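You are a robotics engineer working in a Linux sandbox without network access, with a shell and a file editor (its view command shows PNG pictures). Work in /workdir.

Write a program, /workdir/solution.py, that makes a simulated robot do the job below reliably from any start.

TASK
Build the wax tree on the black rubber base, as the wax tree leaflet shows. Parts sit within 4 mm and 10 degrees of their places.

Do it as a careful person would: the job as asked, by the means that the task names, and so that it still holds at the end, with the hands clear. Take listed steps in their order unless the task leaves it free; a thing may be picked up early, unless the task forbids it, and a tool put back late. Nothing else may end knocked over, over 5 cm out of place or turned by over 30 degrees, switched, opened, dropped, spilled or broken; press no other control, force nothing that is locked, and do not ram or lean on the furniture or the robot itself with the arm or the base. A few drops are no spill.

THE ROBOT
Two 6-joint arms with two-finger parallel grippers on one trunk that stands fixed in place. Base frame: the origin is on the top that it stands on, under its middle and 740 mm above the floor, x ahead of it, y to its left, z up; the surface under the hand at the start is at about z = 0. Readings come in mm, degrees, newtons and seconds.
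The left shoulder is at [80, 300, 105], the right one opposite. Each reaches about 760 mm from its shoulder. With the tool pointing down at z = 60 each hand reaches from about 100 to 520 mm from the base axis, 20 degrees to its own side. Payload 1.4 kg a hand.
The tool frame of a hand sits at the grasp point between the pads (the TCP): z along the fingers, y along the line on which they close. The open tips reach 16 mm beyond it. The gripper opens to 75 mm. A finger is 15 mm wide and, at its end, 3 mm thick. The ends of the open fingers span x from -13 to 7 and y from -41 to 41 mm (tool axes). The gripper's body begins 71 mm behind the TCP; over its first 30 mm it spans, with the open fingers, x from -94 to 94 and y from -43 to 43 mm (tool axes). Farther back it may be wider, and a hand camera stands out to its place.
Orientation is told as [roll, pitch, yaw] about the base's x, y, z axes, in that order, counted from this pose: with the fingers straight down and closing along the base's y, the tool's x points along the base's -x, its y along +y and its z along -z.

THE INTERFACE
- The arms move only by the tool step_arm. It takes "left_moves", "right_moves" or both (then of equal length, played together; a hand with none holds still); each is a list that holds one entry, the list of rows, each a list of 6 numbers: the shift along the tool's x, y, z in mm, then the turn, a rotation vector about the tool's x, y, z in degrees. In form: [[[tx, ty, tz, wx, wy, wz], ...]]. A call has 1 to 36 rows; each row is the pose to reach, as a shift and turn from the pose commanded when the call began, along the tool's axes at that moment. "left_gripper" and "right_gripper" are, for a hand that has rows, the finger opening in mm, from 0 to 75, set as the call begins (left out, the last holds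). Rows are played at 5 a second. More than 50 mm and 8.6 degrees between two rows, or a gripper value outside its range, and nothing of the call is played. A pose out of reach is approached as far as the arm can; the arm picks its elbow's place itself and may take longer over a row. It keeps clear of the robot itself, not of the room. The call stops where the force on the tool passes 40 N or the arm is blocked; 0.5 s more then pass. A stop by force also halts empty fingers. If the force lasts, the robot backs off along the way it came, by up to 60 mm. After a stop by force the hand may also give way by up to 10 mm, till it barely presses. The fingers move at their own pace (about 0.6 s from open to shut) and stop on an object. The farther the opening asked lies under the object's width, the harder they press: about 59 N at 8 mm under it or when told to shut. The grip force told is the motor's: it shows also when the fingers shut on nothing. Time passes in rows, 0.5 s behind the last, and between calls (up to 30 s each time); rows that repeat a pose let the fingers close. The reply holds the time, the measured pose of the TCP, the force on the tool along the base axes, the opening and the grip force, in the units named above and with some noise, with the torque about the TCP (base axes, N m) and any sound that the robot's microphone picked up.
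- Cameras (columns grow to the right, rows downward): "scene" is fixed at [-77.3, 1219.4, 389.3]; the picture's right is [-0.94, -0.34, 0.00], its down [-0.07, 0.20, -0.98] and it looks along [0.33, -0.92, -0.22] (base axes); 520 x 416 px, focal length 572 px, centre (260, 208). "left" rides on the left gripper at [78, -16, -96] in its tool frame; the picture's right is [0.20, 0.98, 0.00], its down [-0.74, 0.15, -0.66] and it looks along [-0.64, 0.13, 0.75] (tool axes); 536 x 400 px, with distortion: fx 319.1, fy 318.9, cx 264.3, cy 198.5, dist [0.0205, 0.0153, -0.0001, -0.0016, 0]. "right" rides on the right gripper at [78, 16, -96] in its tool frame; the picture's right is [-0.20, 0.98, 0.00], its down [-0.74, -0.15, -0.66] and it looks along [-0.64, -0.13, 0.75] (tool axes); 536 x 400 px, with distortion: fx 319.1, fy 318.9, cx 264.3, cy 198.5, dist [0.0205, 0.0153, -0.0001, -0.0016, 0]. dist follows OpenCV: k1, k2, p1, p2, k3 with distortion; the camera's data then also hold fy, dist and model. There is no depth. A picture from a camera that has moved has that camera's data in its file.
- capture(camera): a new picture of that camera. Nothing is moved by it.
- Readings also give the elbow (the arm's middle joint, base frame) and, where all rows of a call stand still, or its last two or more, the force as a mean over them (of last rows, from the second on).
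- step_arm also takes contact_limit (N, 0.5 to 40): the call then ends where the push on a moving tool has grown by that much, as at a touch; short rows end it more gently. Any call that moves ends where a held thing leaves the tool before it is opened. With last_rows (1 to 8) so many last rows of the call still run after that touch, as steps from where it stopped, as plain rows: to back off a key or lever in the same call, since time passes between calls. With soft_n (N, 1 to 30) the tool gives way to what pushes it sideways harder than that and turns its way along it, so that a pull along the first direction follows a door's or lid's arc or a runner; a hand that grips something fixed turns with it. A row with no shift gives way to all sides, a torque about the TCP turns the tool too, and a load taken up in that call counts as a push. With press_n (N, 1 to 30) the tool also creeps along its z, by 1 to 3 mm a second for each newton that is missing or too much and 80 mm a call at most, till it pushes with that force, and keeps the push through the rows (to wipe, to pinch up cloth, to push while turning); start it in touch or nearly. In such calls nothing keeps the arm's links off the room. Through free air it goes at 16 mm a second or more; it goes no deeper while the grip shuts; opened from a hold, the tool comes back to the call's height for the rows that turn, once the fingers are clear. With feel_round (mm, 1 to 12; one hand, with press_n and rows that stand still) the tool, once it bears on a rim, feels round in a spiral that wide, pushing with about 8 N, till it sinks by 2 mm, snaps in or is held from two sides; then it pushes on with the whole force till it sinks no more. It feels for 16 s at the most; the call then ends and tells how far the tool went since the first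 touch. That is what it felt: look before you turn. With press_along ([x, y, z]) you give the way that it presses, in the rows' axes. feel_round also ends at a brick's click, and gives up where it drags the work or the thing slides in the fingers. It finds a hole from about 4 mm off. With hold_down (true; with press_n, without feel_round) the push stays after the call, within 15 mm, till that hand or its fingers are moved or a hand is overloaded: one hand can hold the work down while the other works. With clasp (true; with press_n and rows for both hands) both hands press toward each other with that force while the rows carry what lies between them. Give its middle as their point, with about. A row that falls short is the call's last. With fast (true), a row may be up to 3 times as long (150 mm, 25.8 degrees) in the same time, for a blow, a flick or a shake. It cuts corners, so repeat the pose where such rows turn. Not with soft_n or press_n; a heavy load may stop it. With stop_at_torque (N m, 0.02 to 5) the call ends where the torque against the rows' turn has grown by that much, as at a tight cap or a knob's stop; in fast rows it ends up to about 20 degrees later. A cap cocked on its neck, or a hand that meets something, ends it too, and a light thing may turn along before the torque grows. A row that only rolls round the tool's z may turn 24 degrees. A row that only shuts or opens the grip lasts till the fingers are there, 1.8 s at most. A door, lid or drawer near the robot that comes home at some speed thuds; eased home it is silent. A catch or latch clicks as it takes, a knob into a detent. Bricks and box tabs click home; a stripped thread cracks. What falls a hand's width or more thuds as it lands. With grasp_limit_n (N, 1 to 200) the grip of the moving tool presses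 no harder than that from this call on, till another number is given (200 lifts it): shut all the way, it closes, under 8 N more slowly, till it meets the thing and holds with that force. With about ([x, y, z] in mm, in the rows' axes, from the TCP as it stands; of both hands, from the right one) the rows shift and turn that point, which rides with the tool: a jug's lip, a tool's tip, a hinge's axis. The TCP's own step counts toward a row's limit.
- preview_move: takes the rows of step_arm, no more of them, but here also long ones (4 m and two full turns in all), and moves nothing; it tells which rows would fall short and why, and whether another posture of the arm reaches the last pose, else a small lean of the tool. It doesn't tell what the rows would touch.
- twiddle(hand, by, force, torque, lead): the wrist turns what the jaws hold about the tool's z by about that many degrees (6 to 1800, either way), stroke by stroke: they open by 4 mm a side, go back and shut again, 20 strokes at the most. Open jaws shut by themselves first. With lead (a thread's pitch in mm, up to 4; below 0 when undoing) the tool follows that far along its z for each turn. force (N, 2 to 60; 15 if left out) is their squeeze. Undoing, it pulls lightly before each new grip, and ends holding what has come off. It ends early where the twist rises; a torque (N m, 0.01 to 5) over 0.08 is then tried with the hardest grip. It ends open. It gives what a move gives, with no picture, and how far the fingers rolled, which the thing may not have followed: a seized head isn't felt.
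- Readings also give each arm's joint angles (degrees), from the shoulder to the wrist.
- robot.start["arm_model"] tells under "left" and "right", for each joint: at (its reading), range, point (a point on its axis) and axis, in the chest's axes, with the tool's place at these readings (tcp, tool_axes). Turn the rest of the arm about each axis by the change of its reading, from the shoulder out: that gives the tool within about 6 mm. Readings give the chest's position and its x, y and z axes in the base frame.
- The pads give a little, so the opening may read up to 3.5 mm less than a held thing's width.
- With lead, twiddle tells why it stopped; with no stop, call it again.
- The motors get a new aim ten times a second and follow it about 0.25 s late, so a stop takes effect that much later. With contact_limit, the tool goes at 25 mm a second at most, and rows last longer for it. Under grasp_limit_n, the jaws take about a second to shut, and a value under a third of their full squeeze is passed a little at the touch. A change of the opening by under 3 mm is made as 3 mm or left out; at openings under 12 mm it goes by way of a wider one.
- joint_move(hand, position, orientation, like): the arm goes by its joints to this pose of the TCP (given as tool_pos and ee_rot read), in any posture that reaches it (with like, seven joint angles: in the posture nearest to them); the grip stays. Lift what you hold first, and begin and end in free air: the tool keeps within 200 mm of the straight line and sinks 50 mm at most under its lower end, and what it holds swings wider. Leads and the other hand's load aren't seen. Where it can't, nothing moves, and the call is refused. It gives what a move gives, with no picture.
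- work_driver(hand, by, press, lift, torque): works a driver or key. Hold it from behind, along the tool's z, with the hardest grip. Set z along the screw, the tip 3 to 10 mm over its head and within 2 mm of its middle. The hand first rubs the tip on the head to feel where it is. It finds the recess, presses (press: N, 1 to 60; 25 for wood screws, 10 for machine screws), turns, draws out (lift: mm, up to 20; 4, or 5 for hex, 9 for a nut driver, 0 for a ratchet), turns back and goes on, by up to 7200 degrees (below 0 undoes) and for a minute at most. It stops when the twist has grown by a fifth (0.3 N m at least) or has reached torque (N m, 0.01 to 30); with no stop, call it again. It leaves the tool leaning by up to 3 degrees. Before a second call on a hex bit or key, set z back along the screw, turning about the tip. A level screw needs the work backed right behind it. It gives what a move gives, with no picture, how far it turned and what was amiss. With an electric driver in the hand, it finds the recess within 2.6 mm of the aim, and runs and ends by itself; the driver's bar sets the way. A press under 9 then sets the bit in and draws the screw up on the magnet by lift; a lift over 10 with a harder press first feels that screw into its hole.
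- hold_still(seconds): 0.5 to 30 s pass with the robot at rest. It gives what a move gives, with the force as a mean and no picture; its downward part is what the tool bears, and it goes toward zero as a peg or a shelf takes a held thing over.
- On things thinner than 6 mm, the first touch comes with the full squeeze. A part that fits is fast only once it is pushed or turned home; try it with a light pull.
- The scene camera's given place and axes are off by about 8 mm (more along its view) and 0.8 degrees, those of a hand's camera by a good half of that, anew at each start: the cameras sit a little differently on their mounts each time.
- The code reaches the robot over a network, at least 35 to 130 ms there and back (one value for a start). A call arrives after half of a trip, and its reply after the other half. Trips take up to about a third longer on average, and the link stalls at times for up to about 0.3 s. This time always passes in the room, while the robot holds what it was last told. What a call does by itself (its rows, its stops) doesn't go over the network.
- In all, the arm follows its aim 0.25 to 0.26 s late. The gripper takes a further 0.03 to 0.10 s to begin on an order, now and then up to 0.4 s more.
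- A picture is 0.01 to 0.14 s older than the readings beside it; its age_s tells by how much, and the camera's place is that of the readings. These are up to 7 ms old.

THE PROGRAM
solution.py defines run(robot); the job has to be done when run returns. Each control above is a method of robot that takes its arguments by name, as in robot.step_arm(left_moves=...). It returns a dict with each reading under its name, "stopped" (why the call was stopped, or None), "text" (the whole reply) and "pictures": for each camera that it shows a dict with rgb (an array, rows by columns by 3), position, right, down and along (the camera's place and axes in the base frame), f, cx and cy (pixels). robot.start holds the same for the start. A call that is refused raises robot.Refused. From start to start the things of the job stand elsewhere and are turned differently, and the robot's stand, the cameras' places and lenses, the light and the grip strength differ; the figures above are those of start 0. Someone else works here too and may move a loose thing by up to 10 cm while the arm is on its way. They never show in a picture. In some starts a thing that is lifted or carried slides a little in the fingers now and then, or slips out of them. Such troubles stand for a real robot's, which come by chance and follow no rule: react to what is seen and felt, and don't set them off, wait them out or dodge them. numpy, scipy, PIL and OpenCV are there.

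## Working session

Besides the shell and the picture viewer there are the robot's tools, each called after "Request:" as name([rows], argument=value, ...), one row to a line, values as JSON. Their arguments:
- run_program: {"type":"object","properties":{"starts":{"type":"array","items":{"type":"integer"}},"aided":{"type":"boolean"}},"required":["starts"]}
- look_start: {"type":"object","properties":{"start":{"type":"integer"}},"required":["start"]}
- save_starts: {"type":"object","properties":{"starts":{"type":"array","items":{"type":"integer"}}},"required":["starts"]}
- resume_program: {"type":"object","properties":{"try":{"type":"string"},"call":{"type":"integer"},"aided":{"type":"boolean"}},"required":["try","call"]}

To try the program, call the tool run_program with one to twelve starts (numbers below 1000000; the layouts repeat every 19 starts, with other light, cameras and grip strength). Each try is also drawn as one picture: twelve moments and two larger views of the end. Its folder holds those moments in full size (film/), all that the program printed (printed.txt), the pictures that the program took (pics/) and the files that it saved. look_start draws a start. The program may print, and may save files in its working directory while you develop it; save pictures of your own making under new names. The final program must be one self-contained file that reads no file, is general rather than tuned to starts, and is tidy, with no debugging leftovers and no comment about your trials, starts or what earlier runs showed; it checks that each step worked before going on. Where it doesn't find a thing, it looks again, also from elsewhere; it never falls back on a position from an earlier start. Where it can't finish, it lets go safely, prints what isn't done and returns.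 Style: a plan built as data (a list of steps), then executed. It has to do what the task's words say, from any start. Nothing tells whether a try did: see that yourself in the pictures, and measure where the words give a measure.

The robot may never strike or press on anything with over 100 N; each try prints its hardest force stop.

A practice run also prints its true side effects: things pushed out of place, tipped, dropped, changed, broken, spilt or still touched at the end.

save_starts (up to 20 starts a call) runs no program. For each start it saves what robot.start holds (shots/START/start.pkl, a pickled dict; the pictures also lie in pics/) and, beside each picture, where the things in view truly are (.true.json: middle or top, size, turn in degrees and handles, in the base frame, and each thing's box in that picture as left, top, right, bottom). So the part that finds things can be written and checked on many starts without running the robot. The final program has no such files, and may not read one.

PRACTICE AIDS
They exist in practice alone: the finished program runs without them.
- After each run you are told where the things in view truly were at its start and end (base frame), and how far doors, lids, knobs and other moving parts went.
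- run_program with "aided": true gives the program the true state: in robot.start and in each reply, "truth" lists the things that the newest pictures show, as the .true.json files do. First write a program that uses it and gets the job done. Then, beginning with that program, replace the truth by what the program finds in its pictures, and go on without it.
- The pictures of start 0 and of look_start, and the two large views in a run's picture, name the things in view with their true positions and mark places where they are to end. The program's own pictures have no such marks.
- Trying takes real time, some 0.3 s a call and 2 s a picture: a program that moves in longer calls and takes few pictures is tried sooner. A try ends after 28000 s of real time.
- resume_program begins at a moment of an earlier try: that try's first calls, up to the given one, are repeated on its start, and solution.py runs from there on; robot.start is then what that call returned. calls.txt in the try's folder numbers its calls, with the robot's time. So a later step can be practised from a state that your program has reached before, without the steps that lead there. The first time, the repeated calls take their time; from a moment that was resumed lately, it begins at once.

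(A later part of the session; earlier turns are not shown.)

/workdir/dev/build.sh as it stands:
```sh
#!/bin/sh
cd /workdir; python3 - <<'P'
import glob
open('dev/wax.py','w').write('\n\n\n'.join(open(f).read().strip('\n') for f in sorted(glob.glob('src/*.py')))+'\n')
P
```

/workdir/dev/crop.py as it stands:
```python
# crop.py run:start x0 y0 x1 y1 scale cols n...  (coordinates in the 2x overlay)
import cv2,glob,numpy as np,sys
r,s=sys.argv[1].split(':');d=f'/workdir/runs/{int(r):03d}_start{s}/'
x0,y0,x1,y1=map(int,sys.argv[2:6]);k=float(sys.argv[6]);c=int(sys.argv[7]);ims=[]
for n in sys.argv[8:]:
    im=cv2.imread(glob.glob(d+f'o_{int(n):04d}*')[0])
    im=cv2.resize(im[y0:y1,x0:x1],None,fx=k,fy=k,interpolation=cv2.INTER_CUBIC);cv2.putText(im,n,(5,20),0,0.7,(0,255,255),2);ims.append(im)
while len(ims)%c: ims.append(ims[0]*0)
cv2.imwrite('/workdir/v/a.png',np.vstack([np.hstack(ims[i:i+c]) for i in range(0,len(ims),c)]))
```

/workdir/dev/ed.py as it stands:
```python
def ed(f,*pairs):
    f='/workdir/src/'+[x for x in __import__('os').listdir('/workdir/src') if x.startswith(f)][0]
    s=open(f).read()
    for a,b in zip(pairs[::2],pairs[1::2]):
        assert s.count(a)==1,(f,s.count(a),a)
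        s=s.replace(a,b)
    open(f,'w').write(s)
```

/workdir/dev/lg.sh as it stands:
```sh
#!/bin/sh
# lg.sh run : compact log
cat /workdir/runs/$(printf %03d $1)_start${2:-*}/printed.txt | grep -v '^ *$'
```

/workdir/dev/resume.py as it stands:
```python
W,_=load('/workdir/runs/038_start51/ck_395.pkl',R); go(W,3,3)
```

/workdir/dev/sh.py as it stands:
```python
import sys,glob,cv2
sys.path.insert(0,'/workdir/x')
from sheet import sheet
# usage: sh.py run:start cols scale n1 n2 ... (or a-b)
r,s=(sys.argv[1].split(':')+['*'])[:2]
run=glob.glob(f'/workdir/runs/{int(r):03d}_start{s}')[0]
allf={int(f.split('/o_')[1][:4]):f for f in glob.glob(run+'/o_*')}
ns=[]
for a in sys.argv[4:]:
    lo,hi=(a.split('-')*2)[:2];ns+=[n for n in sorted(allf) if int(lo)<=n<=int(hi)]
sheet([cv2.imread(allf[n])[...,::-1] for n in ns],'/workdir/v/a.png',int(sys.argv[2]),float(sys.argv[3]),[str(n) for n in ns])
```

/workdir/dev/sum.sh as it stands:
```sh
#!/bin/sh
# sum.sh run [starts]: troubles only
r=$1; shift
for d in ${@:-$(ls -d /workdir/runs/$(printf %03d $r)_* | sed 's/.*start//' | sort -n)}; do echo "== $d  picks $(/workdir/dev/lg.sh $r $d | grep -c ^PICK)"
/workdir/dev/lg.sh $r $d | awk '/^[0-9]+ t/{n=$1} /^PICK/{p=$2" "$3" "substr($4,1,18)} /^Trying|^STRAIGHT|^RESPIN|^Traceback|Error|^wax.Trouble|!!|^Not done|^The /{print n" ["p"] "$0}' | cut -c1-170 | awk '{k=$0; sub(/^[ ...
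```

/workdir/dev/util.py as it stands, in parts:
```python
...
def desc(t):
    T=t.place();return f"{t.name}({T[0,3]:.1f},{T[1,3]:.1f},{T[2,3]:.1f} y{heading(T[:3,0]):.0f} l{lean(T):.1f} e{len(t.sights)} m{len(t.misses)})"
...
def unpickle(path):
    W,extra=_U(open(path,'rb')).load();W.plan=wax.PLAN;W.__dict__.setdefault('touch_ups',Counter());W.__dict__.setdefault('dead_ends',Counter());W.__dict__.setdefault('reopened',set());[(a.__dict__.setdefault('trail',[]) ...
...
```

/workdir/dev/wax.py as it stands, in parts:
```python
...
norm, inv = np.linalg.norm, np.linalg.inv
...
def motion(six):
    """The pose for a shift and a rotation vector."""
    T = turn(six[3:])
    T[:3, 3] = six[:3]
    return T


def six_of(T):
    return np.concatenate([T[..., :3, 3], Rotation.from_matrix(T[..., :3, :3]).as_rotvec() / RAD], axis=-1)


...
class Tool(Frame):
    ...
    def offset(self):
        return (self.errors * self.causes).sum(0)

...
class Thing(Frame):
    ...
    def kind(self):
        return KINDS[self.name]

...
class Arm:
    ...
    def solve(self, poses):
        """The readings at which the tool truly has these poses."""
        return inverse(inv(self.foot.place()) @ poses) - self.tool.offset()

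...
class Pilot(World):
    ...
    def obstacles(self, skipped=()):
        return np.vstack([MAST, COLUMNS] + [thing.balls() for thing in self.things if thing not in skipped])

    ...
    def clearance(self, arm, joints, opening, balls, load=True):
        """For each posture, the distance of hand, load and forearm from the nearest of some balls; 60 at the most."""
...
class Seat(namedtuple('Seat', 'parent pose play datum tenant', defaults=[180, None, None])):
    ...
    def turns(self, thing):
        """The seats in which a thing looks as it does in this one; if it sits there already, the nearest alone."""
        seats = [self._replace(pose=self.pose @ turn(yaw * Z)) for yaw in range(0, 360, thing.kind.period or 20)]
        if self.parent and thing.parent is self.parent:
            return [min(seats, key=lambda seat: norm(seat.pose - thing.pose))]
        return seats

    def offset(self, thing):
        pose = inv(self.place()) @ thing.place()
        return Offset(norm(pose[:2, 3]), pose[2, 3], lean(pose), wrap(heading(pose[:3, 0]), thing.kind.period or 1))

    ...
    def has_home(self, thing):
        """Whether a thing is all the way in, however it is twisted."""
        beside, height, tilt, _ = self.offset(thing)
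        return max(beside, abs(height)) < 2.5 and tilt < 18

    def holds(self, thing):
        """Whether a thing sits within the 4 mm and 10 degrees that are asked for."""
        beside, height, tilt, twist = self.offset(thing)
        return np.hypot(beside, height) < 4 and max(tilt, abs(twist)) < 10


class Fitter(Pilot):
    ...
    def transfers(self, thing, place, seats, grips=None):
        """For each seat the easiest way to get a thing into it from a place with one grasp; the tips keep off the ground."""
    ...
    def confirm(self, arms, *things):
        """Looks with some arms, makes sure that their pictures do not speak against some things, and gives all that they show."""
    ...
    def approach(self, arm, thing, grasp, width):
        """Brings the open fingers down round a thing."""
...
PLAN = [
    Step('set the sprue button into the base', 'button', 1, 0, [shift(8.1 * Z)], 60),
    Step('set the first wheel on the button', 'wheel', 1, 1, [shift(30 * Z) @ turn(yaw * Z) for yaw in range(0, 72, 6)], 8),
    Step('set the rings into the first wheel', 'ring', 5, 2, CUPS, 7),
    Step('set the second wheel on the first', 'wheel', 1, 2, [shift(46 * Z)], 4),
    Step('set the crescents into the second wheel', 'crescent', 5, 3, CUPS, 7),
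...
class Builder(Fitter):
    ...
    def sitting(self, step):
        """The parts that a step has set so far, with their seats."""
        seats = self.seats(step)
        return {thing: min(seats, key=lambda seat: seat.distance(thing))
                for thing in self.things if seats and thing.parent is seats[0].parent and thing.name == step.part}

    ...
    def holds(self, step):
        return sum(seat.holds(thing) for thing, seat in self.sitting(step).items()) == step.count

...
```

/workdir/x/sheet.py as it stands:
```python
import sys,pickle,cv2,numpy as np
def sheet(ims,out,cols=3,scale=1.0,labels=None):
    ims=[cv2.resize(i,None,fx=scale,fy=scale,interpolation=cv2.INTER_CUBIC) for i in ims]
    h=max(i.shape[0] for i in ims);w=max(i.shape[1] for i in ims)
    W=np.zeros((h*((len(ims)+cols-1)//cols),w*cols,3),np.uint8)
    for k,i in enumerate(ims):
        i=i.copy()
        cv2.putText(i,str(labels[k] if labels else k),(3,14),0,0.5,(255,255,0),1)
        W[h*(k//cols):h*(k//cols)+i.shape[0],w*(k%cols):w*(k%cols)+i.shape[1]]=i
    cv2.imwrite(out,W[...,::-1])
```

View /workdir/v/a.png

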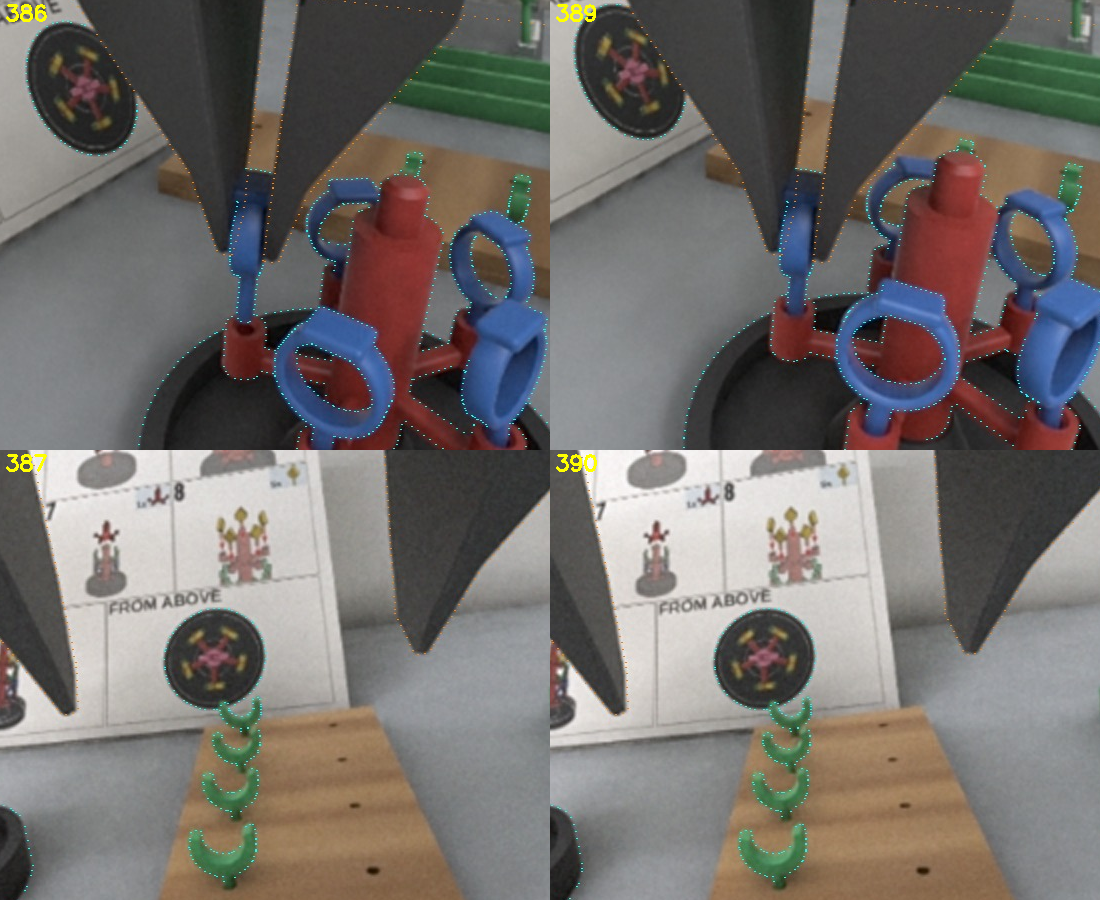

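```bash
cd /workdir/dev; OMP_NUM_THREADS=1 python3 crop.py 41:65 350 330 750 680 1 3 985 992 996 999; cp ../v/a.png ../v/b.png;  OMP_NUM_THREADS=1 python3 sh.py 41:65 2 0.6 993 1000; python3 tt.py 41 65 985 1000 | cut -c1-250 | grep -v -E 'nudge|error|glide'
```

```text
985 l TRUE W(1,-3,66)32/0 W(-4,1,112)32/0 W(-3,-2,158)32/0 dr 0/1 cr 2/8 3/0 -2/0 -3/0 4/0 ri 0/0 2/0 -3/0 -2/0 4/8
 in seat [-0.96 -0.6 14.58 -0.01 -0.31 -0.1 ]
986 r TRUE W(1,-3,66)32/0 W(-4,1,112)32/0 W(-3,-2,158)32/0 dr 0/1 cr 2/8 3/0 -2/0 -3/0 4/0 ri 0/0 2/0 -3/0 -2/0 4/8
 in seat [-0.88 -0.56 14.52 -0.01 -0.3 -0.1 ]
 SINK 7.7 [-0.01 1.57 0.04 -0.06 0.02 0.02] F [ 0.2 0.1 -0.8]
988 l TRUE W(1,-3,66)32/0 W(-3,1,112)32/0 W(-2,-2,158)32/1 dr 0/5 cr 2/8 3/0 -2/0 -3/0 4/0 ri 0/0 2/0 -3/0 -2/0 4/8
 in seat [-0.03 0.12 6.38 -0.54 0.43 -0.35]
989 r TRUE W(1,-3,66)32/0 W(-3,1,112)32/0 W(-2,-3,158)32/1 dr 0/5 cr 2/8 3/0 -2/0 -3/0 4/0 ri 0/0 2/0 -3/0 -2/0 4/8
 in seat [ 0.07 0.21 6.28 -0.59 0.46 -0.3 ]
 PRESS 0 [ 0. -0.4 1.74 -1.34 -0. -0. ] got [ 0.07 -0.5 1.88 -1.74 -0.03 -0.02] F [ 3.2 -0.9 1.5]
992 l TRUE W(1,-3,66)32/0 W(-3,1,112)32/1 W(-1,-3,158)32/2 dr 0/7 cr 2/9 3/1 -2/1 -3/1 4/1 ri 0/0 2/0 -3/0 -2/0 4/8
 in seat [ 0.02 0.13 0.89 0.17 -0.63 -0.29]
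993 r TRUE W(1,-3,66)32/0 W(-3,1,112)32/1 W(-1,-3,158)32/2 dr 0/7 cr 2/9 3/1 -2/1 -3/1 4/1 ri 0/0 2/0 -3/0 -2/0 4/8
 in seat [ 0.18 0.26 0.72 0.1 -0.61 -0.32]
 grip (np.float64(21.0),) 20.7 0.1
 grip (np.float64(29.7),) 29.7 0.0
996 l TRUE W(1,-3,66)32/0 W(-4,1,112)32/0 W(-2,-2,158)32/0 dr 0/7 cr 2/8 3/0 -2/0 -3/0 4/0 ri 0/0 2/0 -3/0 -2/0 4/8
 in seat [-0.44 -0.31 0.32 0.18 -0.6 -0.03]
997 r TRUE W(1,-3,66)32/0 W(-4,1,112)32/0 W(-2,-2,158)32/0 dr 0/7 cr 2/8 3/0 -2/0 -3/0 4/0 ri 0/0 2/0 -3/0 -2/0 4/8
 in seat [-0.24 -0.18 0.17 0.11 -0.45 0.05]
999 l TRUE W(1,-3,66)32/0 W(-4,1,112)32/0 W(-2,-2,158)32/0 dr 0/7 cr 2/8 3/0 -2/0 -3/0 4/0 ri 0/0 2/0 -3/0 -2/0 4/8
 in seat [-0.22 -0.21 0.2 0.33 -0.09 -0.24]
1000 r TRUE W(1,-3,66)32/0 W(-4,1,112)32/0 W(-2,-2,158)32/0 dr 0/7 cr 2/8 3/0 -2/0 -3/0 4/0 ri 0/0 2/0 -3/0 -2/0 4/8
 in seat [-0.15 -0.13 0.05 0.26 -0.07 -0.19]
The wax tree stands as the leaflet shows it.
```

View /workdir/v/b.png

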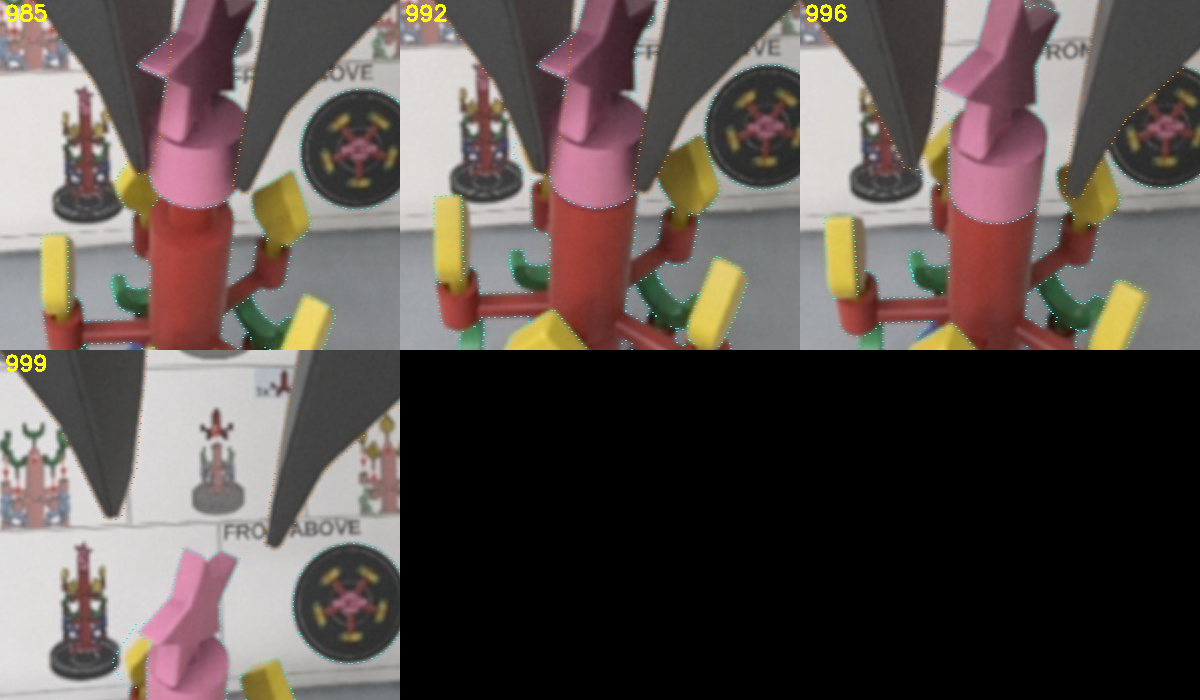

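View /workdir/v/a.png

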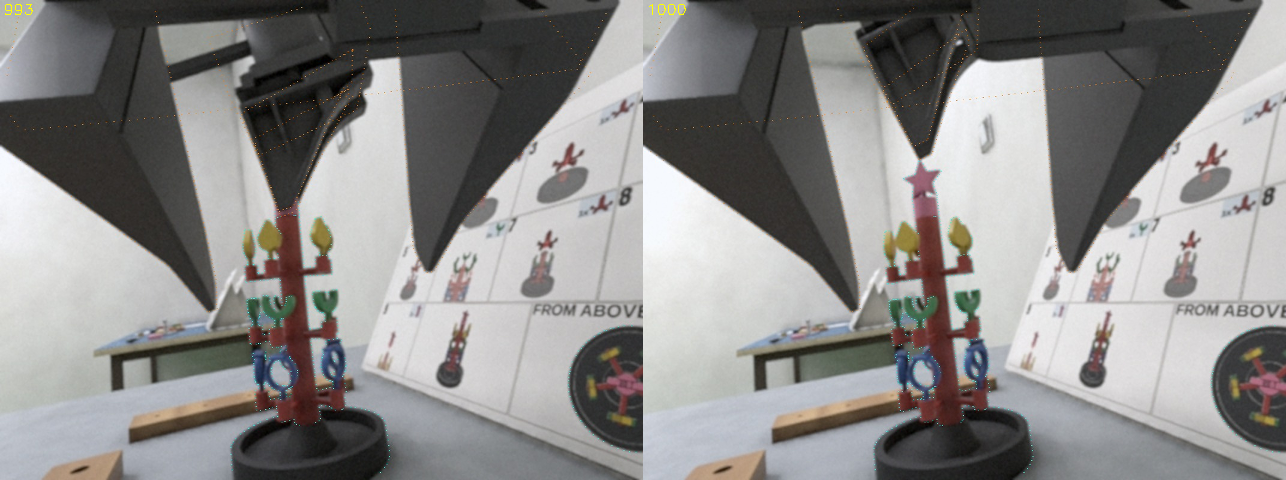

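```bash
cd /workdir/dev; cat > e45.py <<'E'
from ed import ed
ed('i_','''    def distance(self, thing):
''','''    def midway(self, thing):
        """The place between a thing in this seat and where it should be."""
        return thing.place() @ motion(six_of(inv(thing.place()) @ self.turns(thing)[0].place()) / 2)

    def distance(self, thing):
''','''        self.approach(arm, thing, grasp, width)
        self.confirm([arm], thing)
        if abs(''','''        self.approach(arm, thing, inv(thing.place()) @ seat.midway(thing) @ grasp if thing.kind.foot else grasp, width)
        self.confirm([arm], thing)
        if abs(''')
ed('j_','''            home, grips = seat.has_home(thing), list(self.grips(thing.kind, thing.place()))
            transfer, = self.transfers(thing, thing.place(), [seat], grips[:1] if home and thing.kind.foot else grips)
            if transfer.cost < (self.AWKWARD if home else np.inf):
''','''            home, place, grips = seat.has_home(thing), thing.place(), None
            if home and thing.kind.foot:
                place = seat.midway(thing)
                grips = [next(self.grips(thing.kind, place))]
            transfer, = self.transfers(thing, place, [seat], grips)
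            if transfer.cost < (self.AWKWARD if home and seat.holds(thing) else np.inf):
''')
E
python3 e45.py; sh build.sh; cat > t7.py <<'E'
from util import *
W,_=unpickle('../runs/041_start66/ck_397.pkl');L,Rr=W.arms
for t,seat in W.sitting(PLAN[2]).items():
    print(desc(t),np.array(seat.offset(t)),six_of(inv(seat.turns(t)[0].place())@t.place()))
    for P in seat.midway(t),seat.turns(t)[0].place():
      for g in list(W.grips(t.kind,P))[:1]:
        r,=W.transfers(t,P,[seat],[g])
        print('   ',g[0],r.cost,r.arm and r.arm.side,r.arm and r.arm.solve(P@r.grasp),r.arm and W.clearance(r.arm,r.arm.solve(P@r.grasp)[None],g[0]+12,W.obstacles([t])))
E
OMP_NUM_THREADS=1 python3 t7.py
```

```text
ring(378.0,265.4,40.9 y103 l3.6 e11 m0) [ 0.07 -0.46  3.41  0.12] [ 0.05  0.04 -0.46  1.95 -2.8   0.16]
    6 10.299266256522245 left [  1.63   9.25 105.53  60.96 -27.93  75.64] [6.53]
    6 11.254568711397193 left [  2.4    8.18 107.    59.76 -29.19  76.49] [5.97]
ring(351.0,290.2,41.1 y-172 l8.4 e16 m0) [ 0.77 -0.36  8.12 13.09] [-0.23 -0.73 -0.36 -7.22  3.75 13.34]
    6 31.92944155850197 left [ -5.94 -14.25 131.05  32.29   6.8   -6.12] [3.33]
    6 10.293688877872139 left [ -2.08  -3.53 118.66  45.61  -1.     1.36] [5.86]
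ring(363.8,231.8,41.0 y-146 l6.3 e15 m0) [ 0.31 -0.17  6.15  3.75] [-0.24  0.19 -0.17  0.43  6.13  3.71]
    6 10.427631294384618 left [-16.71   1.58 113.65  49.71  16.85 -48.7 ] [5.93]
    6 10.14861671424573 left [-19.66  -2.21 118.89  43.75  22.31 -48.07] [5.97]
ring(318.8,271.1,41.1 y-115 l6.5 e14 m0) [ 0.57 -0.24  6.52 -1.14] [ 0.04 -0.57 -0.24 -6.07 -2.37 -1.27]
    6 17.082797511885882 left [-19.91  -0.33 116.96  64.22  33.65 -86.8 ] [4.1]
    6 9.941778138575474 left [-13.98  -3.36 118.1   61.56  24.51 -81.45] [5.91]
ring(326.9,235.4,41.0 y143 l7.1 e13 m0) [ 0.29 -0.1   7.02  4.03] [ 0.22  0.18 -0.1   2.93 -6.38  4.18]
    6 12.419018146335201 left [-10.34  -6.51 121.42  47.17 -11.57  24.93] [4.89]
    6 10.024781072037932 left [ -9.81  -9.87 124.9   44.06 -12.85  27.31] [5.91]
```

```bash
cd /workdir/dev; echo "W,_=load('/workdir/runs/041_start66/ck_397.pkl',R); go(W,3,4)" > resume.py
```

```text
(no output)
```

Request:
resume_program(try="041_start66", call=397, aided=true)

```text
start 66: the program ran to its end; ended at 708 s after 78 calls; force stops 0; side effects: none; picture: runs/043_start66/film.png
truly, at the start (base frame, mm): rubber sprue base middle [349.0, 256.0, 13.0], turned 74.0 degrees; wax sprue button middle [271.0, 239.0, 9.0], turned -104.0 degrees; wax runner wheel middle [137.0, 475.0, 29.0], turned 146.0 degrees; wax ring pattern middle [271.0, 60.0, 24.0], turned -90.0 degrees; wax ring pattern middle [317.0, 60.0, 24.0], turned -90.0 degrees; wax ring pattern middle [363.0, 61.0, 24.0], turned -90.0 degrees; wax ring pattern middle [409.0, 61.0, 24.0], turned -90.0 degrees; wax ring pattern middle [455.0, 61.0, 24.0], turned -90.0 degrees; wax crescent pattern middle [271.0, 110.0, 20.0], turned -90.0 degrees; wax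 crescent pattern middle [317.0, 110.0, 20.0], turned -90.0 degrees; wax crescent pattern middle [363.0, 111.0, 20.0], turned -90.0 degrees; wax crescent pattern middle [409.0, 111.0, 20.0], turned -90.0 degrees; wax crescent pattern middle [455.0, 111.0, 20.0], turned -90.0 degrees; wax runner wheel middle [413.0, 585.0, 29.0], turned 151.0 degrees; wax drop pattern middle [248.0, 388.0, 24.0], turned -83.0 degrees; wax drop pattern middle [294.0, 393.0, 24.0], turned -83.0 degrees
truly, at the end (base frame, mm): rubber sprue base middle [349.0, 256.0, 13.0], turned 74.0 degrees; wax runner wheel middle [349.0, 259.0, 112.0], turned 174.0 degrees; wax ring pattern middle [379.0, 264.0, 60.0], turned -77.0 degrees; wax ring pattern middle [349.0, 287.0, 60.0], turned -5.0 degrees; wax ring pattern middle [364.0, 228.0, 60.0], turned 36.0 degrees; wax ring pattern middle [327.0, 233.0, 60.0], turned -36.0 degrees; wax ring pattern middle [320.0, 268.0, 60.0], turned 64.0 degrees; wax runner wheel middle [346.0, 257.0, 66.0], turned -112.0 degrees; wax crescent pattern middle [271.0, 110.0, 20.0], turned -90.0 degrees; wax crescent pattern middle [317.0, 110.0, 20.0], turned -90.0 degrees; wax crescent pattern middle [363.0, 110.0, 20.0], turned -90.0 degrees; wax crescent pattern middle [409.0, 111.0, 20.0], turned -90.0 degrees; wax crescent pattern middle [455.0, 111.0, 20.0], turned -90.0 degrees; wax runner wheel middle [413.0, 585.0, 29.0], turned 151.0 degrees; wax drop pattern middle [248.0, 388.0, 24.0], turned -83.0 degrees; wax drop pattern middle [294.0, 393.0, 24.0], turned -83.0 degrees
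```

```bash
cd /workdir/dev; sh sum.sh 43 | grep -v -E 'joints allow|stops so far'; python3 judge.py 43; cat drops.py
```

```text
== 66  picks 2
 [] STRAIGHTEN 397 ring [ 0.77 -0.36  8.12 13.09]
423 [397 left ring(351.0,290.2,4] STRAIGHTENED 423 ring [ 0.12 -1.05  5.27 -0.6 ]
471 [423 left wheel(133.3,474.8,] Not done ['set the crescents into the second wheel', 'set the third wheel on the second', 'set the drops into the third wheel', 'set the
TREE bu +0/0 | wh -3/0 | ri +5/5 +4/7 -0/0 -1/6 -3/0 | wh -1/0
043_start66 wh2 -2/0 | ri +4/8 +4/8 -1/0 -1/8 -4/0 | cr 
import random
def with_drops(R,picks,seed):
    """lets the part go in mid-carry at the given fresh picks"""
    rnd=random.Random(seed);opk=Fitter.pick;og=Arm.glide;seen=[];due=[]
    def pick(s,arm,t,g,w):
        fresh=not t.parent and not fallen(t.pose)
        n=sum(len(s.sitting(st)) for st in PLAN)
        opk(s,arm,t,g,w)
        if fresh and n in picks and n not in seen:
            seen.append(n);due[:]=[arm]
    def glide(a,g,*b,**k):
        if due and a is due[0] and a.held:
            due.clear();og(a,a.joints+rnd.uniform(.2,.8)*(g-a.joints),*b,**k)
            print('   !! DROP',R.n,a.held.name,a.held.place()[:3,3]);a.grip(a.opening+12);raise Trouble('dropped on purpose')
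        og(a,g,*b,**k)
    Fitter.pick=pick;Arm.glide=glide
```

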